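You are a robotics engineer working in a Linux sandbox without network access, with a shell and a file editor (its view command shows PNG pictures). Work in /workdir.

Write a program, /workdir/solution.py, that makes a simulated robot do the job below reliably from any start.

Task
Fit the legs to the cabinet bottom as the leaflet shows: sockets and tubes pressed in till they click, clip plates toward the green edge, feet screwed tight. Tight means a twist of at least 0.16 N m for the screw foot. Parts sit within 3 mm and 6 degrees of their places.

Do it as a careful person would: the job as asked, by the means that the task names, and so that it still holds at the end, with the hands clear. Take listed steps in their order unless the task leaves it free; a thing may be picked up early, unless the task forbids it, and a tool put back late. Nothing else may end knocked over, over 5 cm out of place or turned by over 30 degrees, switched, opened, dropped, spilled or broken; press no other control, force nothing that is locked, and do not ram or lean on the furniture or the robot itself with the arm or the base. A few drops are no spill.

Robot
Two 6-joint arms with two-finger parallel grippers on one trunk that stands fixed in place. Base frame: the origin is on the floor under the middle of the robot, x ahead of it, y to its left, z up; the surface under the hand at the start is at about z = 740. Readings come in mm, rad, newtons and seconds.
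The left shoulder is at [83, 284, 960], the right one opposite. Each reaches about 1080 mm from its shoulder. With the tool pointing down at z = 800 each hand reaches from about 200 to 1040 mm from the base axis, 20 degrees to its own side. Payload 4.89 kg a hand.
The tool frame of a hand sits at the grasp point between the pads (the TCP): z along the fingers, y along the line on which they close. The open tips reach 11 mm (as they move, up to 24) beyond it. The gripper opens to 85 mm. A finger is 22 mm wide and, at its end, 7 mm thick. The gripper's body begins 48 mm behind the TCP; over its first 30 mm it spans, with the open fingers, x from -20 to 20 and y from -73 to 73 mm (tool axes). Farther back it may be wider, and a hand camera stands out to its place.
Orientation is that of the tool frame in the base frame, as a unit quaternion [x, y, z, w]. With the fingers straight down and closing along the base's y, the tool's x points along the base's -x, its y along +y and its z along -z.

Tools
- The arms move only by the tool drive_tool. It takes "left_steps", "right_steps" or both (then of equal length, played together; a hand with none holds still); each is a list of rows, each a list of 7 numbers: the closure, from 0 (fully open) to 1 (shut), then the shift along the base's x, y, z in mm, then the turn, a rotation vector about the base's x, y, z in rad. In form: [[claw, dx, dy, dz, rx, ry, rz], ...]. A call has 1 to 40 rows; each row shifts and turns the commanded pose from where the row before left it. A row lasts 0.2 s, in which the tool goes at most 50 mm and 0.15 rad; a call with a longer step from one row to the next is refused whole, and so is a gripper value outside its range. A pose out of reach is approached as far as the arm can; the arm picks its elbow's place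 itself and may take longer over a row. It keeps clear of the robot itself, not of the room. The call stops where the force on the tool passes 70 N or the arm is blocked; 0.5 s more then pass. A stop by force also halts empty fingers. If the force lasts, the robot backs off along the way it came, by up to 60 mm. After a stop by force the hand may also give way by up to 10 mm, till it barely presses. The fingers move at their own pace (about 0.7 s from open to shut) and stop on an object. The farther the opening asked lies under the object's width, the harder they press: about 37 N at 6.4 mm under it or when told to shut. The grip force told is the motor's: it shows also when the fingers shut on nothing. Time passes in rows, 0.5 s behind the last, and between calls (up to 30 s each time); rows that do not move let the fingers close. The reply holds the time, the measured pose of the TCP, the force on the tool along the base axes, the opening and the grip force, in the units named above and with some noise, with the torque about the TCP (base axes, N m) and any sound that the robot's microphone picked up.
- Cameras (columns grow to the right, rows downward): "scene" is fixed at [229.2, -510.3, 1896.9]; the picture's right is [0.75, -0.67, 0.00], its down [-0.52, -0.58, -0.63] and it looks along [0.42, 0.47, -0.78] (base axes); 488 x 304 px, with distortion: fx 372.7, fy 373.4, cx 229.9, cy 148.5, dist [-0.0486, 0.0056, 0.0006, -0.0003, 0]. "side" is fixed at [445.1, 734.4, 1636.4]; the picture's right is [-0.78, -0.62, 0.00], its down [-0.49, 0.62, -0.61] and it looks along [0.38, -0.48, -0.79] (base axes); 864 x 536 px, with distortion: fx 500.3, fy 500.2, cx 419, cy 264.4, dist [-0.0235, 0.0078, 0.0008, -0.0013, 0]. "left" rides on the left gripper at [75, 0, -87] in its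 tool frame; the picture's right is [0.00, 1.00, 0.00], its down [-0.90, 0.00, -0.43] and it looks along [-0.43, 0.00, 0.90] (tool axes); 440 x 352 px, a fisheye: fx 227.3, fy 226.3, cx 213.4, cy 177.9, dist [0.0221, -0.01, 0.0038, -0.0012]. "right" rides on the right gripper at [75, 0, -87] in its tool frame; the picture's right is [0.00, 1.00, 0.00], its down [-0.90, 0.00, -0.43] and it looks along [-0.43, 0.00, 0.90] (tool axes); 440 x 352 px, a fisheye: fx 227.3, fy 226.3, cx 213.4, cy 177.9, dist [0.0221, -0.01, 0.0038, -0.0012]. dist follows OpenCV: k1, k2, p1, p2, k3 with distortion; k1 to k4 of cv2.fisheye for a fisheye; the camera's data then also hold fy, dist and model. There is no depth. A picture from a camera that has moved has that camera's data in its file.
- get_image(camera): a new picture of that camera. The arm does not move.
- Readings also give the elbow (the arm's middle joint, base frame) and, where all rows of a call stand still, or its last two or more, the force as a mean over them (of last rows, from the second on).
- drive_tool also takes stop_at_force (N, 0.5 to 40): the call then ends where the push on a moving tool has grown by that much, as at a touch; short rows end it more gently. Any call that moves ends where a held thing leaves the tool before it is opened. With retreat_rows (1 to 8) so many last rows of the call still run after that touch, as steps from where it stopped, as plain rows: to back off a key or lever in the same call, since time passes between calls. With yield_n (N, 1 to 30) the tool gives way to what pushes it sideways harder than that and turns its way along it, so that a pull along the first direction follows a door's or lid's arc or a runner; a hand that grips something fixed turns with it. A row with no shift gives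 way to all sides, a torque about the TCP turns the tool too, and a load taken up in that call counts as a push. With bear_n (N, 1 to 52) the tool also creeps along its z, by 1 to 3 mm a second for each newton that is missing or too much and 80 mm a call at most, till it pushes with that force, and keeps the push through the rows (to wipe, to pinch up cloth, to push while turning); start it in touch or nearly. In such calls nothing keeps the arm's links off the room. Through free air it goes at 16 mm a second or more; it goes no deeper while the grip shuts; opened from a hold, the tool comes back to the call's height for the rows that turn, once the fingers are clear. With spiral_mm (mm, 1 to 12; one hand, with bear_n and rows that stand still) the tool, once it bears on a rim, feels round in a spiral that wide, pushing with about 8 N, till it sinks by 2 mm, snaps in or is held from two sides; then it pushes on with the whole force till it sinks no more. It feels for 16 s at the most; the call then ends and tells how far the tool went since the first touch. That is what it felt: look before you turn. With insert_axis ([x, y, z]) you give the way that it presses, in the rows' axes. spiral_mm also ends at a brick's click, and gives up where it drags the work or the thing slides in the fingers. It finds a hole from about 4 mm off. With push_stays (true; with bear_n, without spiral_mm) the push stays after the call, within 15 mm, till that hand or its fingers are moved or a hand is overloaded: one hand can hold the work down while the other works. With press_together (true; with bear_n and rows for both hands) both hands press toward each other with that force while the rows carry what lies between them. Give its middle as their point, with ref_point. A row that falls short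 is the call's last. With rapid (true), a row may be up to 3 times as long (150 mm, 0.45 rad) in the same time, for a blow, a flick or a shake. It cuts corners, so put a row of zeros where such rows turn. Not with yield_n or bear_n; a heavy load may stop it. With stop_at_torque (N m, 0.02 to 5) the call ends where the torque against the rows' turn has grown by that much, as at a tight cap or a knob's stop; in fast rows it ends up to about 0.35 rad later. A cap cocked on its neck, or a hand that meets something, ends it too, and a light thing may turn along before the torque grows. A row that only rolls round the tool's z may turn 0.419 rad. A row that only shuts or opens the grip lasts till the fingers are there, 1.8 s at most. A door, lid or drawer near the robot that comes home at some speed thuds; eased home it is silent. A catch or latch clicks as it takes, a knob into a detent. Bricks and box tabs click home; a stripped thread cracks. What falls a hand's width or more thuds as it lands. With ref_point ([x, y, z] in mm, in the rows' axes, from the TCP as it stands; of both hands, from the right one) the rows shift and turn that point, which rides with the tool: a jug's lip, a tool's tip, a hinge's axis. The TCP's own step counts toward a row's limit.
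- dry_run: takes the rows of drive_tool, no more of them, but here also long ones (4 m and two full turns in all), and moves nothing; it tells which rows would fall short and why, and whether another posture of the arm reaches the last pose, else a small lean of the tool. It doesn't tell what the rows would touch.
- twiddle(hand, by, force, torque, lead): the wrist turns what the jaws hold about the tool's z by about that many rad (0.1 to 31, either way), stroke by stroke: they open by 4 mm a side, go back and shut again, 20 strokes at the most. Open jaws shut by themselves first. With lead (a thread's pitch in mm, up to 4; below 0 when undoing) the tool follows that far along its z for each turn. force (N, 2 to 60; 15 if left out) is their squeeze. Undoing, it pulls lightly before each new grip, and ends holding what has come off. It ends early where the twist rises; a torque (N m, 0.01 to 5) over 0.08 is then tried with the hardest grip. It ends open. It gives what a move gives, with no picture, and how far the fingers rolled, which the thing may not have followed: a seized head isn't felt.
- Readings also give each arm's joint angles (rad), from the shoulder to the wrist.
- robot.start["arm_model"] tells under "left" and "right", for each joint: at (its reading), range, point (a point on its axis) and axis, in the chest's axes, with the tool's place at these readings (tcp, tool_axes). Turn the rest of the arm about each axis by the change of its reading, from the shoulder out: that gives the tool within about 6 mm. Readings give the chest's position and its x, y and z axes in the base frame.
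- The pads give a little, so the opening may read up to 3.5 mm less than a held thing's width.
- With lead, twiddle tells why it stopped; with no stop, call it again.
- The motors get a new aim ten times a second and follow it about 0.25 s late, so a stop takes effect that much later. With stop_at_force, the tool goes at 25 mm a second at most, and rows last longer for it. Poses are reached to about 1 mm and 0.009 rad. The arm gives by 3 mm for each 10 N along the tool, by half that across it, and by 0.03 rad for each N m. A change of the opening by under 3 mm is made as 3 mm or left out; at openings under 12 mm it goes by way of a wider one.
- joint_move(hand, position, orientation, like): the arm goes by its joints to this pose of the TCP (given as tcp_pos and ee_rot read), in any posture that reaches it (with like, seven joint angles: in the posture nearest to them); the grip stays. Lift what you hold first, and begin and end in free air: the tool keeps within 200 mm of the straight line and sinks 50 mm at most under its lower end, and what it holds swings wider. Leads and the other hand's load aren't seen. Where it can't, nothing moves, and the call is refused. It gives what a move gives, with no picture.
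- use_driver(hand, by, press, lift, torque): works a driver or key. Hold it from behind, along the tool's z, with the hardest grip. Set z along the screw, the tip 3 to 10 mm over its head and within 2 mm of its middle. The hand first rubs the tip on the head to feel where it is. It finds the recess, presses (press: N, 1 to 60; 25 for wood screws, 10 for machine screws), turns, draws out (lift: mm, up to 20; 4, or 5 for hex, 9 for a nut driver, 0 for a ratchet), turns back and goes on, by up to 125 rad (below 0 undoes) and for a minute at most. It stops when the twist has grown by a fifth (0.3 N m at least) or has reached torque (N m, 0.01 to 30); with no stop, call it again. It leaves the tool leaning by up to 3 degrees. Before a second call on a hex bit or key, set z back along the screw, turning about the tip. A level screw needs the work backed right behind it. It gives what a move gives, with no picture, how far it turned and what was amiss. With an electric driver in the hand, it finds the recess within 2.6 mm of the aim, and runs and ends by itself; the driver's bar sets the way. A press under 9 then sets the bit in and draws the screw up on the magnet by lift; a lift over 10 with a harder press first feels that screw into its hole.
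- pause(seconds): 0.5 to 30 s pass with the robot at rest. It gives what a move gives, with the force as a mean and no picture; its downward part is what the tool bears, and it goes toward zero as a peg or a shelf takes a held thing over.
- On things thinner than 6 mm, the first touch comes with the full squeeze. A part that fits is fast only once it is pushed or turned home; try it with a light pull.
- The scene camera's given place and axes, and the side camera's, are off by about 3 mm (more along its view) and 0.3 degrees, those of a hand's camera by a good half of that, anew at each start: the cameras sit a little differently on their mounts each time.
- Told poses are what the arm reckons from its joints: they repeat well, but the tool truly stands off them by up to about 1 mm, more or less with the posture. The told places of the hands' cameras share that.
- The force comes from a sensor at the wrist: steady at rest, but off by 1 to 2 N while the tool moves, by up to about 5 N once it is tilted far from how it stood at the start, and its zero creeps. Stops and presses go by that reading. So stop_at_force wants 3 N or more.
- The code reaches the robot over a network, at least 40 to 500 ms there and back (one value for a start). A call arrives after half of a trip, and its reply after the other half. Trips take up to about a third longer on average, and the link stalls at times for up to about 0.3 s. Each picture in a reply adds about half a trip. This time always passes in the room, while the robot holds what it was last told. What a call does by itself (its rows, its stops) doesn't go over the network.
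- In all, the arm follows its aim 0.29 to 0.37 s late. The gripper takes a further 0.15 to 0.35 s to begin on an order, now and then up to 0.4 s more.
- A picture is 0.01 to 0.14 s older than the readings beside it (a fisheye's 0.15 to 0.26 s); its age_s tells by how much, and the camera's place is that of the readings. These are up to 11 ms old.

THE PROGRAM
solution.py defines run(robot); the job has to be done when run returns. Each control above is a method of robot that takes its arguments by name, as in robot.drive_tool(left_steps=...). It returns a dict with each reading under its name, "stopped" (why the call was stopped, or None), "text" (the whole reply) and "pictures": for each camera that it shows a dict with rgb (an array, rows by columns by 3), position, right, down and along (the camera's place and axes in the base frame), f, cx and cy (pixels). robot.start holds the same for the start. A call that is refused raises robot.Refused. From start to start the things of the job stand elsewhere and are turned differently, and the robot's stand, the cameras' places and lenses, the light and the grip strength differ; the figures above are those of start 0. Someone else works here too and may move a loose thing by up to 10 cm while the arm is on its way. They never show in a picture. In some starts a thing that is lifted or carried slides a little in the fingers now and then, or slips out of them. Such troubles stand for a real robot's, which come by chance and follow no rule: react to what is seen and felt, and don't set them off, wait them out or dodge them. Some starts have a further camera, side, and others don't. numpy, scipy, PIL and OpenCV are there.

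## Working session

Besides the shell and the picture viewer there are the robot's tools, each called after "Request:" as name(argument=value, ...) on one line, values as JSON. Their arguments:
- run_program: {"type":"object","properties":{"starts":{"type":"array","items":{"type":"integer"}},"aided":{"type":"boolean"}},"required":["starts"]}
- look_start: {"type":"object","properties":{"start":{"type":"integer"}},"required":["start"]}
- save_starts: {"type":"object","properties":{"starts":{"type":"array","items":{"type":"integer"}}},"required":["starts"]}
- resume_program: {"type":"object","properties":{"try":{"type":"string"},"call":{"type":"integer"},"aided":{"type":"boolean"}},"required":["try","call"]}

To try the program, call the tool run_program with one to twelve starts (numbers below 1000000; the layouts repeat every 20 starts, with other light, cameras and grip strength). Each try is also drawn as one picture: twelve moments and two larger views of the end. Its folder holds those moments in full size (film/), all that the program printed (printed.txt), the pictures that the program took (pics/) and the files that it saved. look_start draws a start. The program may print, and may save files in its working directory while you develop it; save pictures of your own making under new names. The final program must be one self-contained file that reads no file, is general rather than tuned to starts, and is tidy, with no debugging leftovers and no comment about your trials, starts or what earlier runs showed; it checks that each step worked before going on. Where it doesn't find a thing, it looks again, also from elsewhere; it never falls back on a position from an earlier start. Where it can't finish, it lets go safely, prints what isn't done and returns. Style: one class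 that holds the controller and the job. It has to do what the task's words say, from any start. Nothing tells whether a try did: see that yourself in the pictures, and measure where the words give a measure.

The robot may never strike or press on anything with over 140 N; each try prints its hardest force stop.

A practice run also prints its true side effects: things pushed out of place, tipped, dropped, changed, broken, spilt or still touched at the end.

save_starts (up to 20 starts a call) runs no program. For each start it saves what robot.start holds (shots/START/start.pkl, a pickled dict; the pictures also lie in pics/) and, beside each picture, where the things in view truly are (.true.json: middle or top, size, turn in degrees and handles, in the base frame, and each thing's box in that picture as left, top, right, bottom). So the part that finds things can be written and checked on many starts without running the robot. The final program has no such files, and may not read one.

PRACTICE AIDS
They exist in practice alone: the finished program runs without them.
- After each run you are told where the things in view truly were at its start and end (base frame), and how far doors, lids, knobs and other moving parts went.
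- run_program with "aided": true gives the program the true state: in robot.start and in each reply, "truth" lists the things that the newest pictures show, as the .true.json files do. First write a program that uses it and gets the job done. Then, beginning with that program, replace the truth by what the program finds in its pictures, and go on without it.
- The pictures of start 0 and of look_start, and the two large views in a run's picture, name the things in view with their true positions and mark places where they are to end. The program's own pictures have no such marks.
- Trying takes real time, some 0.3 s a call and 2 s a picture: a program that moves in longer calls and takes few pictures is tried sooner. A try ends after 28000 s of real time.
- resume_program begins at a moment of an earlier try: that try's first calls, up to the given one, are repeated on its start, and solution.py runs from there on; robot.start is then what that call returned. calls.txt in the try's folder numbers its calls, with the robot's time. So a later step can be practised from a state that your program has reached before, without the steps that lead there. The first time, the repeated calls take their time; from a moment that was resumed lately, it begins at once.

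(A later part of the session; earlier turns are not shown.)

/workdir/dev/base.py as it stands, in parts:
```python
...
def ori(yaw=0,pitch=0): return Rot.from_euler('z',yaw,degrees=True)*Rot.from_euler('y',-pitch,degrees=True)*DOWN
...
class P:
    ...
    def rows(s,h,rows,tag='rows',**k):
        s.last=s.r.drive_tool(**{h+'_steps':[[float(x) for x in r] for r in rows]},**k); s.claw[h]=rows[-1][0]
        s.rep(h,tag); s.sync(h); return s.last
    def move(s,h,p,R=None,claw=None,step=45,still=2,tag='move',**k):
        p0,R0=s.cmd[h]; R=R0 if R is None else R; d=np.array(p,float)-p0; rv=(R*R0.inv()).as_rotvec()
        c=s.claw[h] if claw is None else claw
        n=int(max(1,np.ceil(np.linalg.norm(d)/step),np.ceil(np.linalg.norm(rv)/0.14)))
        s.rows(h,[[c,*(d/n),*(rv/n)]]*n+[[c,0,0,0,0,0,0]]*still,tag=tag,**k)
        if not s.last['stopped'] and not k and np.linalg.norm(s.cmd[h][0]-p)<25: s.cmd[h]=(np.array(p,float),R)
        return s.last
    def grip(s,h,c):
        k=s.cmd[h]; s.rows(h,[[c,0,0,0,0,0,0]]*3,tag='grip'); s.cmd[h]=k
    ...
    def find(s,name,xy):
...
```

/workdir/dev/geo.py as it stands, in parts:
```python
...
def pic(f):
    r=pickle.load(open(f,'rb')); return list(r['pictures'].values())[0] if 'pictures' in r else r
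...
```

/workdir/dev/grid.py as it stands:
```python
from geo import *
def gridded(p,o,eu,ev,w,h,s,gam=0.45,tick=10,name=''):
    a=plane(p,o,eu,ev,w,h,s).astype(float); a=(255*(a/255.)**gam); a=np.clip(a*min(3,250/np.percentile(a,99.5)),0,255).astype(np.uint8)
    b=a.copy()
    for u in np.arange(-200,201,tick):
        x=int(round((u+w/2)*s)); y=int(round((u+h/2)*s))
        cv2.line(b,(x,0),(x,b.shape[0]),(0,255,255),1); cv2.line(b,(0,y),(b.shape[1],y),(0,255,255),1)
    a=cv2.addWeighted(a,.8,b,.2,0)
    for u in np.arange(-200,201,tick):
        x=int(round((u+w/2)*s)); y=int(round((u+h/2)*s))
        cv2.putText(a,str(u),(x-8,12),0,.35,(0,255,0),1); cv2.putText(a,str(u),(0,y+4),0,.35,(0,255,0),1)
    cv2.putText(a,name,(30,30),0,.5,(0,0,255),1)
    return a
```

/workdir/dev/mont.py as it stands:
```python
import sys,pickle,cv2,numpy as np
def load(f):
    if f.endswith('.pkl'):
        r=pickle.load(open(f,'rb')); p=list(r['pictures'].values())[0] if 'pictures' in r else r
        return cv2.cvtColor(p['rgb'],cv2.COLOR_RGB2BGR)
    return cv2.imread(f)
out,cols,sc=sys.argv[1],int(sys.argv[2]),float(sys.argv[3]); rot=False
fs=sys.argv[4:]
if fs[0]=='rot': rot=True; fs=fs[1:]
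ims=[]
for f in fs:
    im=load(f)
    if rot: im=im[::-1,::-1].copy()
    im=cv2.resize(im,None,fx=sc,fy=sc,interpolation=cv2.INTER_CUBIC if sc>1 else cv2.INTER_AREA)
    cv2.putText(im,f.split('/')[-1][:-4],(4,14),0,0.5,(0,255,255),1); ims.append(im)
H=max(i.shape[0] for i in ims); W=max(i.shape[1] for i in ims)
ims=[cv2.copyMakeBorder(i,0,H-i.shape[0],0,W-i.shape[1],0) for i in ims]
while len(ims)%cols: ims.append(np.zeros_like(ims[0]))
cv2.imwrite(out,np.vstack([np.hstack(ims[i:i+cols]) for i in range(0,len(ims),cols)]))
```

Request:
resume_program(try="005_start0", call=109, aided=true)

```text
start 0: the program ran to its end; ended at 321 s after 79 calls; force stops 0; side effects: lg foot0 is still touched; picture: runs/006_start0/film.png
truly, at the start (base frame, mm): kickboard clip middle [968.0, 532.0, 749.0], turned -88.0 degrees; kickboard clip middle [864.0, -144.0, 749.0], turned -79.0 degrees; peg socket middle [774.0, 475.0, 760.0], turned -91.0 degrees; leg tube middle [971.0, 435.0, 802.0], turned -89.0 degrees; screw foot middle [684.0, 480.0, 760.0], turned -69.0 degrees; peg socket middle [767.0, -133.0, 760.0], turned -99.0 degrees; leg tube middle [940.0, -131.0, 802.0], turned -124.0 degrees; screw foot middle [658.0, -148.0, 760.0], turned -100.0 degrees; peg socket middle [758.0, 618.0, 760.0], turned -83.0 degrees; leg tube middle [843.0, 612.0, 802.0], turned -128.0 degrees; screw foot middle [668.0, 584.0, 760.0], turned -74.0 degrees; peg socket middle [765.0, -257.0, 760.0], turned -101.0 degrees; leg tube middle [852.0, -272.0, 802.0], turned -93.0 degrees; screw foot middle [648.0, -256.0, 760.0], turned -88.0 degrees; cabinet bottom panel middle [794.0, 175.0, 749.0], turned -90.0 degrees
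truly, at the end (base frame, mm): kickboard clip middle [708.0, 365.0, 797.0], turned -90.0 degrees; kickboard clip middle [864.0, -144.0, 749.0], turned -79.0 degrees; peg socket middle [878.0, 365.0, 768.0], turned -90.0 degrees; leg tube middle [971.0, 435.0, 802.0], turned -89.0 degrees; screw foot middle [714.0, 365.0, 900.0], turned -69.0 degrees; peg socket middle [767.0, -133.0, 760.0], turned -99.0 degrees; leg tube middle [940.0, -131.0, 802.0], turned -124.0 degrees; screw foot middle [658.0, -148.0, 760.0], turned -100.0 degrees; peg socket middle [714.0, 365.0, 768.0], turned -90.0 degrees; leg tube middle [714.0, 365.0, 826.0], turned -128.0 degrees; screw foot middle [668.0, 584.0, 760.0], turned -74.0 degrees; peg socket middle [765.0, -257.0, 760.0], turned -101.0 degrees; leg tube middle [852.0, -272.0, 802.0], turned -93.0 degrees; screw foot middle [648.0, -256.0, 760.0], turned -88.0 degrees; cabinet bottom panel middle [794.0, 175.0, 749.0], turned -90.0 degrees
w 44.2 36.6 
step left 277.9 [677.2, 364.9, 813.6] [  0.1 -25.4   0.1] F [-1.42, -0.31, 3.4] T [0.02, -0.15, 0.0] w 44.2 36.4 
step left 279.7 [677.2, 364.9, 813.4] [ -0.1 -25.8   0.2] F [-3.15, -0.07, 12.29] T [-0.02, -0.18, -0.02] w 44.2 37.0 
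step left 281.6 [677.0, 364.9, 813.3] [ -0.1 -26.1   0.2] F [-5.34, -0.12, 22.89] T [0.02, -0.3, -0.01] w 44.2 36.6 
   truth kickboard clip [708.0, 365.0, 797.0] -90.0 2 [788.0, 807.0]
grip left 285.6 [676.9, 364.9, 813.3] [  0.1 -26.3   0.2] F [-0.47, -0.08, 0.42] T [0.01, -0.05, -0.01] w 60.2 0.0 
move left 287.4 [646.8, 365.4, 841.9] [  0.1 -25.    0.1] F [-0.69, -0.2, -0.26] T [0.01, -0.01, -0.02] w 60.2 0.1 
   truth kickboard clip [708.0, 365.0, 797.0] -90.0 0 [788.0, 806.0]
move left 290.5 [647.3, 365.0, 972.1] [  0.1 -25.    0.1] F [-0.81, -0.18, 0.36] T [0.04, -0.06, -0.02] w 60.2 0.1 
move left 292.8 [684.2, 480.4, 979.1] [ 0.  -0.1  0. ] F [-0.18, 0.77, -0.05] T [-0.02, 0.03, -0.01] w 76.8 0.1 
move left 294.6 [684.5, 480.9, 899.1] [ 0.  -0.2  0. ] F [0.18, 0.34, -0.35] T [-0.06, 0.0, 0.01] w 76.8 0.1 
fix left 296.2 [683.6, 479.8, 900.3] [0.  0.2 0.2] F [-0.15, 0.05, 0.2] T [0.01, 0.01, -0.01] w 76.8 0.1 
move left 298.3 [683.9, 479.3, 780.4] [0.  0.2 0.2] F [0.23, 0.99, -0.1] T [-0.14, 0.06, 0.01] w 76.8 0.1 
grip left 301.2 [683.9, 479.3, 780.9] [0.  0.2 0.2] F [0.08, 0.95, 1.89] T [-0.14, 0.09, 0.01] w 55.7 36.6 
move left 303.4 [683.9, 479.7, 950.7] [0.  0.2 0. ] F [-0.59, 0.04, -0.01] T [-0.03, 0.0, -0.03] w 55.7 36.8 
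move left 305.5 [713.9, 364.6, 949.9] [0.  0.2 0. ] F [0.34, -0.21, -0.39] T [-0.08, 0.03, 0.0] w 55.7 36.6 
move left 307.6 [714.2, 364.6, 932.7] [0.  0.2 0. ] F [0.44, 0.49, -0.13] T [-0.09, 0.09, 0.01] w 55.7 36.6 
   truth screw foot [714.0, 365.0, 912.0] -69.0 0 [891.0, 932.0]
step left 310.6 [714.1, 364.6, 929.6] [0.  0.2 0. ] F [-0.04, 0.53, -0.23] T [-0.08, 0.03, 0.01] w 55.7 37.2 
step left 312.4 [714.0, 364.7, 927.4] [0.  0.2 0. ] F [0.18, 0.23, -0.1] T [-0.01, 0.03, -0.01] w 55.7 36.8 
step left 314.3 [714.2, 364.9, 924.6] [0.  0.2 0. ] F [0.08, 0.53, -0.11] T [0.01, 0.0, 0.01] w 55.7 36.4 
step left 316.2 [714.2, 364.9, 922.1] [0.  0.2 0.1] F [-0.11, 0.54, 0.14] T [-0.01, -0.02, 0.0] w 55.7 36.6 
step left 318.0 [713.9, 365.0, 921.1] [0.  0.3 0.2] F [-1.34, 0.86, 2.65] T [0.04, 0.04, 0.0] w 55.7 37.1 
step left 319.8 [713.9, 365.0, 921.1] [0.  0.2 0.2] F [-1.87, 0.43, 8.72] T [0.04, 0.1, 0.01] w 55.7 36.7 
   truth screw foot [714.0, 365.0, 900.0] -69.0 0 [880.0, 920.0]
```

```bash
cd /workdir/runs; ls; cd $(ls -d 006*); cat printed.txt | cut -c1-250 | head -48; tail -1 calls.txt;  python3 /workdir/dev/mont.py /tmp/b.png 4 1.1 rot hand?.pkl clip_pre.pkl clip_g.pkl clip_hi.pkl clip_lo.pkl clip_in.pkl clip_done.pkl foot_hi.pkl foot_lo.pkl
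```

```text
002_start0
003_start0
004_start0
005_start0
006_start0
move left 183.7 [712.8, 365.2, 999.7] [-0.   0.1 -0.1] F [-0.76, 0.37, 0.08] T [-0.03, -0.07, 0.0] w 85.1 0.1 
move left 185.5 [760.6, 380.1, 959.6] [0.  0.  0.2] F [0.25, 0.72, 0.01] T [-0.09, -0.05, 0.0] w 85.1 0.0 
move right 189.3 [650.1, -50.4, 1050.2] [90.1  0.  -0.3] F [-0.25, -0.25, -0.07] T [0.09, -0.05, -0.03] w 85.1 0.2 
move right 192.3 [730.2, 169.3, 1059.4] [ 89.9 -59.8   0.1] F [0.8, -0.36, -0.76] T [0.32, 0.05, 0.1] w 85.1 0.1 
move left 196.7 [760.5, 380.0, 959.7] [-90.   -0.1   0.2] F [-0.48, 0.51, -0.21] T [-0.09, -0.04, 0.01] w 85.1 0.0 
move left 199.5 [760.5, 380.0, 959.7] [-90.   -0.1   0.2] F [-0.57, 0.62, -0.28] T [-0.08, -0.06, 0.0] w 51.2 0.1 
move left 203.8 [760.6, 380.1, 959.8] [-0.1 -0.1  0.3] F [-0.19, 0.39, -0.22] T [-0.08, -0.03, 0.0] w 60.2 0.1 
move right 206.9 [649.9, -50.4, 1050.2] [90.   0.1 -0.1] F [-0.31, -0.66, -0.66] T [0.0, -0.03, -0.02] w 85.1 0.1 
move right 210.8 [560.3, -199.5, 1050.0] [ 0.2 -0.1 -0.1] F [0.18, 0.29, -0.25] T [-0.07, 0.08, -0.02] w 85.1 0.1 
move left 213.4 [937.6, 531.1, 945.1] [  2.1 -24.8  -0.1] F [0.15, 0.17, 0.0] T [0.01, -0.14, -0.01] w 60.2 0.0 
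move left 215.6 [938.2, 531.4, 805.6] [  2.1 -24.8  -0.1] F [-0.5, -0.16, -0.18] T [0.04, -0.1, 0.04] w 60.2 0.1 
move left 217.8 [938.3, 531.3, 765.5] [  2.1 -24.8  -0.1] F [-0.06, 0.25, -0.12] T [-0.07, -0.06, -0.03] w 60.2 0.0 
grip left 220.0 [938.3, 531.3, 765.8] [  2.1 -25.   -0.1] F [-0.19, 0.48, 1.06] T [-0.11, -0.08, -0.01] w 44.2 36.5 
move left 222.8 [937.6, 531.0, 945.7] [  2.1 -25.1  -0. ] F [-1.1, -0.05, 0.02] T [-0.01, -0.2, -0.05] w 44.2 36.1 
   truth kickboard clip [968.0, 532.0, 929.0] -88.0 0 [920.0, 938.0]
move left 226.2 [677.0, 365.5, 943.2] [  0.2 -25.   -0.3] F [-1.02, -0.68, -0.27] T [0.07, -0.03, 0.0] w 44.2 36.3 
move left 228.4 [677.3, 365.6, 918.1] [  0.1 -25.2   0.1] F [-0.5, -0.14, -0.07] T [0.02, -0.09, 0.0] w 44.2 36.4 
   truth kickboard clip [708.0, 366.0, 902.0] -90.0 0 [892.0, 911.0]
step left 231.3 [677.6, 365.4, 915.1] [  0.1 -25.2   0.1] F [-0.99, -0.28, -0.29] T [0.05, -0.17, 0.04] w 44.2 36.6 
step left 233.1 [677.5, 365.9, 911.9] [  0.1 -25.2   0.1] F [-0.35, 0.38, 0.09] T [-0.06, -0.04, -0.03] w 44.2 36.5 
step left 235.0 [677.4, 365.5, 908.8] [  0.1 -25.1   0.1] F [-0.82, -0.6, 0.02] T [0.03, -0.04, -0.01] w 44.2 36.3 
step left 236.8 [677.3, 365.6, 906.0] [  0.1 -25.2   0.1] F [-0.89, -0.39, 0.3] T [0.01, -0.06, 0.0] w 44.2 35.9 
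step left 238.6 [677.3, 365.4, 903.0] [  0.1 -25.2   0.1] F [-0.94, -0.56, -0.15] T [0.07, -0.09, 0.03] w 44.2 36.9 
step left 240.4 [677.2, 365.6, 899.8] [  0.1 -25.2   0.1] F [-0.53, -0.23, 0.09] T [0.02, -0.04, 0.01] w 44.2 36.3 
step left 242.3 [677.4, 365.4, 896.9] [  0.1 -25.2   0.1] F [-0.33, -0.48, -0.03] T [0.07, -0.03, 0.04] w 44.2 36.4 
step left 244.1 [677.3, 365.4, 893.6] [  0.1 -25.2   0.1] F [-0.41, -0.2, 0.07] T [0.03, -0.04, 0.01] w 44.2 36.4 
step left 245.9 [677.4, 365.3, 891.1] [  0.1 -25.2   0.1] F [-0.41, 0.26, -0.34] T [-0.05, -0.05, -0.02] w 44.2 36.6 
step left 247.7 [677.3, 365.3, 888.1] [  0.1 -25.2   0.1] F [-0.92, 0.12, -0.2] T [-0.01, -0.11, -0.01] w 44.2 36.8 
step left 249.6 [677.4, 365.2, 885.0] [  0.1 -25.2   0.1] F [-0.61, 0.02, 0.09] T [-0.02, -0.07, -0.01] w 44.2 36.4 
step left 251.4 [677.4, 365.3, 881.9] [  0.1 -25.2   0.1] F [-0.8, 0.04, 0.07] T [-0.01, -0.08, -0.01] w 44.2 36.6 
   truth kickboard clip [708.0, 366.0, 865.0] -90.0 0 [856.0, 875.0]
step left 253.8 [677.3, 365.2, 877.0] [  0.1 -25.2   0.1] F [-0.75, -0.39, -0.11] T [0.04, -0.08, 0.02] w 44.2 36.5 
step left 255.7 [677.6, 365.3, 871.9] [  0.1 -25.2   0.1] F [-0.55, 0.1, 0.19] T [-0.02, -0.07, -0.02] w 44.2 36.1 
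step left 257.5 [677.3, 365.4, 867.2] [  0.1 -25.2   0.1] F [-0.87, -0.22, 0.1] T [0.02, -0.09, 0.0] w 44.2 36.0 
step left 259.3 [677.4, 365.2, 862.0] [  0.1 -25.2   0.1] F [-0.46, -0.38, 0.21] T [0.06, -0.03, 0.02] w 44.2 36.7 
step left 261.1 [677.2, 365.3, 857.4] [  0.1 -25.2   0.1] F [-0.97, -0.22, 0.11] T [0.0, -0.11, 0.0] w 44.2 36.6 
step left 263.0 [677.5, 365.3, 852.5] [  0.1 -25.2   0.1] F [-0.74, -0.48, -0.01] T [0.06, -0.09, 0.03] w 44.2 36.5 
step left 264.8 [677.6, 364.9, 847.2] [  0.1 -25.2   0.1] F [-0.46, -0.43, 0.25] T [0.06, -0.01, 0.03] w 44.2 36.2 
step left 266.7 [677.6, 365.1, 842.3] [  0.1 -25.2   0.1] F [-0.72, -0.66, 0.0] T [0.05, -0.04, 0.02] w 44.2 36.5 
step left 268.5 [677.6, 365.3, 837.2] [  0.1 -25.2   0.1] F [-0.43, -0.1, 0.4] T [0.02, -0.04, 0.0] w 44.2 36.1 
step left 270.4 [677.5, 365.2, 832.1] [  0.1 -25.2   0.1] F [-0.28, 0.1, -0.08] T [-0.04, -0.02, -0.01] w 44.2 35.4 
step left 272.2 [677.3, 364.9, 826.8] [  0.1 -25.2   0.1] F [-0.4, -0.37, -0.12] T [0.04, -0.04, 0.01] w 44.2 36.5 
step left 274.1 [677.4, 365.2, 821.9] [  0.1 -25.2   0.1] F [-0.75, -0.29, -0.27] T [0.02, -0.09, 0.01] w 44.2 36.2 
step left 275.9 [677.6, 365.0, 817.0] [  0.1 -25.2   0.1] F [-0.54, -0.42, -0.08] T [0.06, -0.08, 0.02] w 44.2 36.6 
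step left 277.9 [677.2, 364.9, 813.6] [  0.1 -25.4   0.1] F [-1.42, -0.31, 3.4] T [0.02, -0.15, 0.0] w 44.2 36.4 
step left 279.7 [677.2, 364.9, 813.4] [ -0.1 -25.8   0.2] F [-3.15, -0.07, 12.29] T [-0.02, -0.18, -0.02] w 44.2 37.0 
step left 281.6 [677.0, 364.9, 813.3] [ -0.1 -26.1   0.2] F [-5.34, -0.12, 22.89] T [0.02, -0.3, -0.01] w 44.2 36.6 
   truth kickboard clip [708.0, 365.0, 797.0] -90.0 2 [788.0, 807.0]
188 320.2 s get_image
```

View /tmp/b.png

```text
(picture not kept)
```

```bash
cd /workdir; cat dev/base.py > solution.py; cat >> solution.py <<'EOF'
def run(robot):
    p=P(robot); L='left'
    p.claw[L]=1
    def turn(a,n,c,dz=0,**k):
        p.rows(L,[[c,0,0,dz/n,0,0,a/n]]*n+[[c,0,0,0,0,0,0]]*3,tag='turn',**k)
    p.rows(L,[[1,0,0,1.5,0,0,0]]+[[1,0,0,0,0,0,0]]*3)
    for stroke in range(7):
        done=False
        for i in range(4):
            turn(-np.pi/4,6,1,dz=-0.4,stop_at_torque=0.22); t=p.find('foot',(714,365))
            if p.last['stopped']: done=True; break
        if done: break
        p.grip(L,0.2); turn(np.pi,22,0.2); p.grip(L,1)
    for i in range(8):
        turn(-0.02,1,1); t=p.find('foot',(714,365))
        if abs(p.last['left_ft_torque'][2])>0.5: break
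    p.grip(L,0.2); p.move(L,p.cmd[L][0]+[0,0,60]); p.find('foot',(714,365)); p.find('tube',(714,365)); p.find('clip',(714,365))
EOF
cd dev; python3 -c "
from grid import *
D='../runs/006_start0/'
a=gridded(pic(D+'hand0.pkl'),[760,380,1060],[1,0,0],[0,0,-1],320,320,2,tick=20,name='side')
b=gridded(pic(D+'hand1.pkl'),[760,380,1060],[1,0,0],[0,0,-1],320,320,2,tick=20,name='open')
c=gridded(pic(D+'hand2.pkl'),[760,380,1060],[1,0,0],[0,0,-1],320,320,2,tick=20,name='0.4')
cv2.imwrite('/tmp/a.png',np.hstack([a,b,c]))
"
```

```text
(no output)
```

View /tmp/a.png

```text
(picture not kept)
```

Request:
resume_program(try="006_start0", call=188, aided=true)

```text
start 0: the program ran to its end; ended at 519 s after 99 calls; force stops 0; side effects: none; picture: runs/007_start0/film.png
truly, at the start (base frame, mm): kickboard clip middle [968.0, 532.0, 749.0], turned -88.0 degrees; kickboard clip middle [864.0, -144.0, 749.0], turned -79.0 degrees; peg socket middle [774.0, 475.0, 760.0], turned -91.0 degrees; leg tube middle [971.0, 435.0, 802.0], turned -89.0 degrees; screw foot middle [684.0, 480.0, 760.0], turned -69.0 degrees; peg socket middle [767.0, -133.0, 760.0], turned -99.0 degrees; leg tube middle [940.0, -131.0, 802.0], turned -124.0 degrees; screw foot middle [658.0, -148.0, 760.0], turned -100.0 degrees; peg socket middle [758.0, 618.0, 760.0], turned -83.0 degrees; leg tube middle [843.0, 612.0, 802.0], turned -128.0 degrees; screw foot middle [668.0, 584.0, 760.0], turned -74.0 degrees; peg socket middle [765.0, -257.0, 760.0], turned -101.0 degrees; leg tube middle [852.0, -272.0, 802.0], turned -93.0 degrees; screw foot middle [648.0, -256.0, 760.0], turned -88.0 degrees; cabinet bottom panel middle [794.0, 175.0, 749.0], turned -90.0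 degrees
truly, at the end (base frame, mm): kickboard clip middle [708.0, 365.0, 797.0], turned -91.0 degrees; kickboard clip middle [864.0, -144.0, 749.0], turned -79.0 degrees; peg socket middle [878.0, 364.0, 768.0], turned -90.0 degrees; leg tube middle [971.0, 435.0, 802.0], turned -89.0 degrees; screw foot middle [714.0, 365.0, 890.0], turned 114.0 degrees; peg socket middle [767.0, -133.0, 760.0], turned -99.0 degrees; leg tube middle [940.0, -131.0, 802.0], turned -124.0 degrees; screw foot middle [658.0, -148.0, 760.0], turned -100.0 degrees; peg socket middle [714.0, 365.0, 768.0], turned -90.0 degrees; leg tube middle [714.0, 365.0, 826.0], turned -128.0 degrees; screw foot middle [668.0, 584.0, 760.0], turned -74.0 degrees; peg socket middle [765.0, -257.0, 760.0], turned -101.0 degrees; leg tube middle [852.0, -272.0, 802.0], turned -93.0 degrees; screw foot middle [648.0, -256.0, 760.0], turned -88.0 degrees; cabinet bottom panel middle [795.0, 175.0, 749.0], turned -90.0 degrees
.1] [-123.5    0.     0.2] F [-0.03, 0.96, 4.63] T [-0.02, 0.02, 0.02] w 55.7 36.4 
   truth screw foot [714.0, 365.0, 890.0] 168.0 0 [870.0, 910.0]
turn left 482.9 [713.7, 364.6, 903.9] [-1.684e+02  1.000e-01  1.000e-01] F [-2.63, 2.6, 4.77] T [0.0, -0.02, 0.04] w 55.7 36.7 
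   truth screw foot [714.0, 365.0, 890.0] 123.0 0 [870.0, 910.0]
grip left 485.9 [713.6, 364.6, 903.9] [-1.684e+02  1.000e-01  2.000e-01] F [0.01, 0.19, -0.38] T [-0.01, -0.03, 0.0] w 67.8 0.0 
turn left 491.9 [714.4, 363.9, 902.4] [11.5  0.2  0. ] F [0.16, 0.13, 0.04] T [-0.01, 0.07, -0.01] w 67.8 0.0 
grip left 494.2 [714.3, 364.8, 903.1] [11.5  0.1  0.1] F [0.74, 1.91, 1.06] T [-0.02, -0.01, -0.02] w 55.7 36.1 
turn left 496.0 [714.3, 364.8, 903.1] [10.2  0.1  0.1] F [1.86, 3.18, 1.58] T [-0.12, -0.01, 0.02] w 55.7 37.1 
   truth screw foot [714.0, 365.0, 890.0] 122.0 0 [870.0, 910.0]
turn left 498.4 [714.3, 364.8, 903.1] [9.3 0.1 0.1] F [2.14, 3.2, 2.0] T [-0.07, 0.06, 0.02] w 55.7 36.3 
   truth screw foot [714.0, 365.0, 890.0] 121.0 0 [870.0, 910.0]
turn left 500.8 [714.3, 364.7, 903.1] [ 7.9 -0.   0.1] F [2.2, 2.86, 2.15] T [-0.05, 0.05, 0.02] w 55.7 36.8 
   truth screw foot [714.0, 365.0, 890.0] 119.0 0 [870.0, 910.0]
turn left 503.2 [714.3, 364.7, 903.1] [ 7.  -0.   0.1] F [2.35, 3.16, 1.87] T [-0.09, 0.04, 0.01] w 55.7 37.0 
   truth screw foot [714.0, 365.0, 890.0] 118.0 0 [870.0, 910.0]
turn left 505.6 [714.3, 364.8, 903.0] [5.6 0.1 0.1] F [1.24, 2.86, 1.7] T [0.1, -0.16, 0.01] w 55.7 36.2 
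   truth screw foot [714.0, 365.0, 890.0] 117.0 0 [870.0, 910.0]
turn left 508.0 [714.3, 364.7, 903.0] [4.6 0.1 0.1] F [2.84, 3.0, 1.39] T [-0.04, 0.11, 0.02] w 55.7 37.0 
   truth screw foot [714.0, 365.0, 890.0] 116.0 0 [870.0, 910.0]
turn left 510.4 [714.3, 364.7, 903.0] [3.3 0.1 0.1] F [0.37, 0.65, 2.22] T [-0.01, 0.05, 0.02] w 55.7 36.8 
   truth screw foot [714.0, 365.0, 890.0] 115.0 0 [870.0, 910.0]
turn left 512.8 [714.3, 364.7, 903.0] [2.3 0.1 0.1] F [-0.33, 0.82, 2.39] T [-0.01, -0.08, 0.01] w 55.7 36.9 
   truth screw foot [714.0, 365.0, 890.0] 114.0 0 [870.0, 910.0]
grip left 515.4 [714.5, 364.8, 901.8] [2.3 0.1 0.1] F [-0.09, 0.43, 0.69] T [-0.03, -0.03, 0.0] w 67.8 0.1 
move left 517.2 [714.1, 364.2, 962.3] [2.3 0.1 0.1] F [-0.06, 0.46, 0.57] T [-0.09, 0.07, -0.03] w 67.8 0.0 
   truth screw foot [714.0, 365.0, 890.0] 114.0 0 [870.0, 910.0]
   truth leg tube [714.0, 365.0, 826.0] -128.0 0 [764.0, 888.0]
   truth kickboard clip [708.0, 365.0, 797.0] -91.0 0 [788.0, 806.0]
```

```bash
cd /workdir/runs; cd $(ls -d 007*); cat printed.txt | cut -c1-330 | head -60
```

```text
rows left 322.3 [713.9, 365.0, 921.4] [0.  0.2 0.2] F [-1.5, 0.39, 6.81] T [0.05, 0.06, 0.0] w 55.7 36.4 
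turn left 325.1 [713.8, 364.8, 921.0] [-44.8   0.1   0.2] F [-0.75, 0.51, 6.6] T [-0.04, 0.12, 0.05] w 55.7 36.6 
   truth screw foot [714.0, 365.0, 900.0] -114.0 0 [880.0, 920.0]
turn left 328.5 [713.8, 364.7, 920.4] [-89.7   0.2   0.2] F [-1.26, 0.59, 6.09] T [-0.03, 0.04, 0.05] w 55.7 36.5 
   truth screw foot [714.0, 365.0, 900.0] -159.0 0 [880.0, 920.0]
turn left 331.9 [713.7, 364.8, 920.0] [-134.8    0.2    0.2] F [-1.3, 0.7, 6.08] T [-0.07, 0.05, 0.05] w 55.7 36.8 
   truth screw foot [714.0, 365.0, 899.0] 156.0 0 [879.0, 919.0]
turn left 334.5 [713.5, 364.9, 919.8] [-1.684e+02  2.000e-01  1.000e-01] F [-4.0, 2.7, 7.0] T [-0.07, 0.0, 0.04] w 55.7 36.9 ['left hand out of reach, approached as far as the arm can: row 5 (row 5: joint 6 at its end (1 is at the shoulder); short by 1.0 mm and 0.07 rad)']
   truth screw foot [714.0, 365.0, 899.0] 122.0 0 [879.0, 919.0]
grip left 337.9 [713.4, 365.0, 919.8] [-1.684e+02  2.000e-01  1.000e-01] F [-0.27, 0.51, 0.45] T [-0.04, -0.04, 0.01] w 67.8 0.1 
turn left 343.9 [714.1, 364.0, 916.2] [11.4  0.1  0. ] F [-0.16, 0.54, -0.04] T [-0.09, -0.01, -0.02] w 67.8 0.0 
grip left 346.6 [714.2, 365.0, 916.9] [11.4  0.2  0.1] F [-0.77, 3.55, 0.15] T [0.07, -0.15, -0.03] w 55.7 37.4 
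turn left 349.4 [714.1, 364.7, 916.5] [-33.5   0.2   0.2] F [-3.1, 3.12, 2.2] T [-0.16, 0.0, 0.02] w 55.7 36.8 
   truth screw foot [714.0, 365.0, 899.0] 77.0 0 [878.0, 919.0]
turn left 352.9 [713.9, 364.6, 916.1] [-78.2   0.2   0.1] F [-3.51, 2.38, 2.47] T [-0.06, 0.03, 0.03] w 55.7 36.8 
   truth screw foot [714.0, 365.0, 898.0] 32.0 0 [878.0, 918.0]
turn left 356.3 [713.7, 364.6, 915.7] [-1.233e+02  2.000e-01  1.000e-01] F [-4.18, 2.3, 2.09] T [-0.05, -0.02, 0.04] w 55.7 36.8 
   truth screw foot [714.0, 365.0, 898.0] -13.0 0 [878.0, 918.0]
turn left 359.7 [713.7, 364.7, 915.2] [-1.682e+02  2.000e-01  1.000e-01] F [-4.15, 2.53, 2.37] T [-0.01, 0.01, 0.03] w 55.7 37.0 
   truth screw foot [714.0, 365.0, 897.0] -58.0 0 [877.0, 917.0]
grip left 362.7 [713.7, 364.8, 915.2] [-1.682e+02  2.000e-01  1.000e-01] F [-0.34, 0.16, 0.4] T [-0.01, 0.02, -0.01] w 67.8 0.0 
turn left 368.8 [714.0, 363.9, 914.0] [11.4  0.2 -0.1] F [0.07, 0.44, 0.15] T [-0.08, 0.01, -0.02] w 67.8 0.0 
grip left 371.7 [713.9, 365.0, 914.4] [11.4  0.3  0.1] F [-1.42, 2.1, 0.57] T [-0.06, 0.05, -0.03] w 55.7 36.9 
turn left 374.5 [713.9, 364.9, 914.0] [-33.4   0.3   0.2] F [-2.9, 2.3, 1.86] T [-0.03, 0.0, 0.04] w 55.7 36.5 
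   truth screw foot [714.0, 365.0, 897.0] -102.0 0 [877.0, 917.0]
turn left 377.9 [714.1, 364.7, 913.7] [-78.3   0.3   0. ] F [-3.82, 2.72, 2.28] T [-0.1, -0.05, 0.03] w 55.7 36.6 
   truth screw foot [714.0, 365.0, 897.0] -147.0 0 [877.0, 917.0]
turn left 381.2 [714.0, 364.7, 913.3] [-123.3    0.3    0. ] F [-4.27, 2.5, 2.42] T [-0.04, 0.0, 0.03] w 55.7 37.4 
   truth screw foot [714.0, 365.0, 896.0] 168.0 0 [876.0, 916.0]
turn left 384.7 [713.9, 364.8, 912.9] [-168.3    0.3    0. ] F [-4.24, 2.87, 2.16] T [-0.14, 0.04, 0.03] w 55.7 36.9 
   truth screw foot [714.0, 365.0, 896.0] 123.0 0 [876.0, 916.0]
grip left 387.7 [713.8, 364.9, 912.9] [-168.3    0.4    0.2] F [-0.2, 0.7, 0.0] T [-0.1, -0.01, -0.01] w 67.8 0.0 
turn left 393.7 [714.2, 363.6, 911.8] [11.4  0.3  0.1] F [-0.24, 0.12, -0.01] T [-0.02, -0.03, -0.01] w 67.8 0.1 
grip left 396.4 [714.3, 364.7, 911.9] [11.5  0.3  0.3] F [0.11, 3.5, -0.06] T [-0.06, 0.04, -0.04] w 55.7 36.2 
turn left 399.2 [714.3, 364.6, 911.6] [-33.4   0.3   0.2] F [-0.11, 0.79, 2.3] T [-0.04, 0.02, 0.02] w 55.7 37.1 
   truth screw foot [714.0, 365.0, 896.0] 78.0 0 [876.0, 916.0]
turn left 402.6 [714.1, 364.6, 911.3] [-78.4   0.3   0.2] F [-0.9, 0.85, 2.58] T [-0.05, -0.02, 0.04] w 55.7 36.8 
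   truth screw foot [714.0, 365.0, 895.0] 33.0 0 [875.0, 915.0]
turn left 406.0 [713.9, 364.6, 910.9] [-123.5    0.3    0.2] F [-2.74, 2.79, 3.01] T [-0.08, 0.02, 0.03] w 55.7 36.8 
   truth screw foot [714.0, 365.0, 895.0] -12.0 0 [875.0, 915.0]
turn left 409.3 [713.8, 364.8, 910.7] [-168.5    0.3    0.3] F [-2.72, 2.57, 2.97] T [-0.03, 0.0, 0.03] w 55.7 36.5 
   truth screw foot [714.0, 365.0, 894.0] -57.0 0 [874.0, 914.0]
grip left 412.5 [713.7, 364.9, 910.7] [-168.5    0.3    0.3] F [0.07, 0.24, 0.05] T [0.0, 0.0, -0.01] w 67.8 0.0 
turn left 418.5 [714.6, 363.9, 909.6] [11.5 -0.   0.1] F [-0.02, 0.72, -0.01] T [-0.1, 0.0, -0.01] w 67.8 0.1 
grip left 420.6 [714.4, 364.9, 910.1] [11.5  0.1  0.2] F [0.67, 2.33, 1.38] T [0.07, -0.13, -0.03] w 55.7 36.9 
turn left 423.4 [714.3, 364.5, 909.7] [-33.5   0.1   0.2] F [1.8, 2.78, 1.82] T [0.1, -0.1, 0.03] w 55.7 36.6 
   truth screw foot [714.0, 365.0, 894.0] -102.0 0 [874.0, 914.0]
turn left 426.8 [713.9, 364.2, 909.5] [-78.9   0.1   0.3] F [0.37, 1.32, 2.47] T [-0.07, 0.0, 0.02] w 55.7 36.6 
   truth screw foot [714.0, 365.0, 894.0] -148.0 0 [874.0, 914.0]
turn left 430.2 [713.7, 364.2, 909.0] [-1.239e+02  1.000e-01  2.000e-01] F [-1.4, 2.52, 5.12] T [0.05, 0.12, -0.02] w 55.7 36.9 
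   truth screw foot [714.0, 365.0, 893.0] 167.0 0 [873.0, 913.0]
turn left 433.6 [713.9, 364.7, 908.6] [-1.685e+02  3.000e-01  1.000e-01] F [-2.32, 3.6, 4.93] T [-0.13, 0.05, 0.03] w 55.7 36.4 
   truth screw foot [714.0, 365.0, 893.0] 123.0 0 [873.0, 913.0]
grip left 436.5 [713.9, 364.8, 908.7] [-1.685e+02  3.000e-01  1.000e-01] F [0.1, 0.62, -0.31] T [-0.07, 0.0, 0.0] w 67.8 0.1 
turn left 442.6 [714.5, 364.1, 907.3] [11.3  0.1  0. ] F [0.04, 0.62, -0.13] T [-0.11, 0.02, -0.01] w 67.8 0.0 
grip left 445.4 [714.7, 364.8, 907.5] [11.3 -0.   0.1] F [1.27, 2.16, 1.37] T [-0.04, 0.08, -0.01] w 55.7 36.5 
turn left 448.3 [714.6, 364.5, 907.1] [-33.6   0.    0.1] F [0.84, 1.79, 2.27] T [-0.06, 0.02, 0.03] w 55.7 36.7 
   truth screw foot [714.0, 365.0, 893.0] 78.0 0 [872.0, 913.0]
turn left 451.7 [714.0, 364.5, 906.9] [-78.7  -0.    0.2] F [0.59, 1.33, 2.43] T [-0.07, -0.01, 0.04] w 55.7 36.5 
   truth screw foot [714.0, 365.0, 892.0] 32.0 0 [872.0, 912.0]
```

```bash
cd /workdir; tail -1 runs/007_start0/calls.txt; cat dev/base.py > solution.py; cat >> solution.py <<'EOF'
def run(robot):
    p=P(robot); L='left'
    def turn(a,n,c,dz=0,**k):
        p.rows(L,[[c,0,0,dz/n,0,0,a/n]]*n+[[c,0,0,0,0,0,0]]*3,tag='turn',**k)
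    p.claw[L]=0.2
    p.move(L,[714,364.8,911],ori(140)); p.grip(L,1)
    for stroke in range(7):
        done=False
        for i in range(4):
            turn(-np.radians(70),9,1,dz=-70/120,stop_at_torque=0.1); t=p.find('foot',(714,365))
            if p.last['stopped']: done=True; break
        if done: break
        p.grip(L,0.2); turn(np.radians(280),12,0.2); p.grip(L,1)
    for i in range(16):
        turn(-0.025,1,1); t=p.find('foot',(714,365))
        if abs(p.last['left_ft_torque'][2])>0.7: break
    p.grip(L,0.2); p.move(L,p.cmd[L][0]+[0,0,60]); p.find('foot',(714,365)); p.find('tube',(714,365)); p.find('clip',(714,365))
EOF
```

```text
287 518.7 s get_image
```

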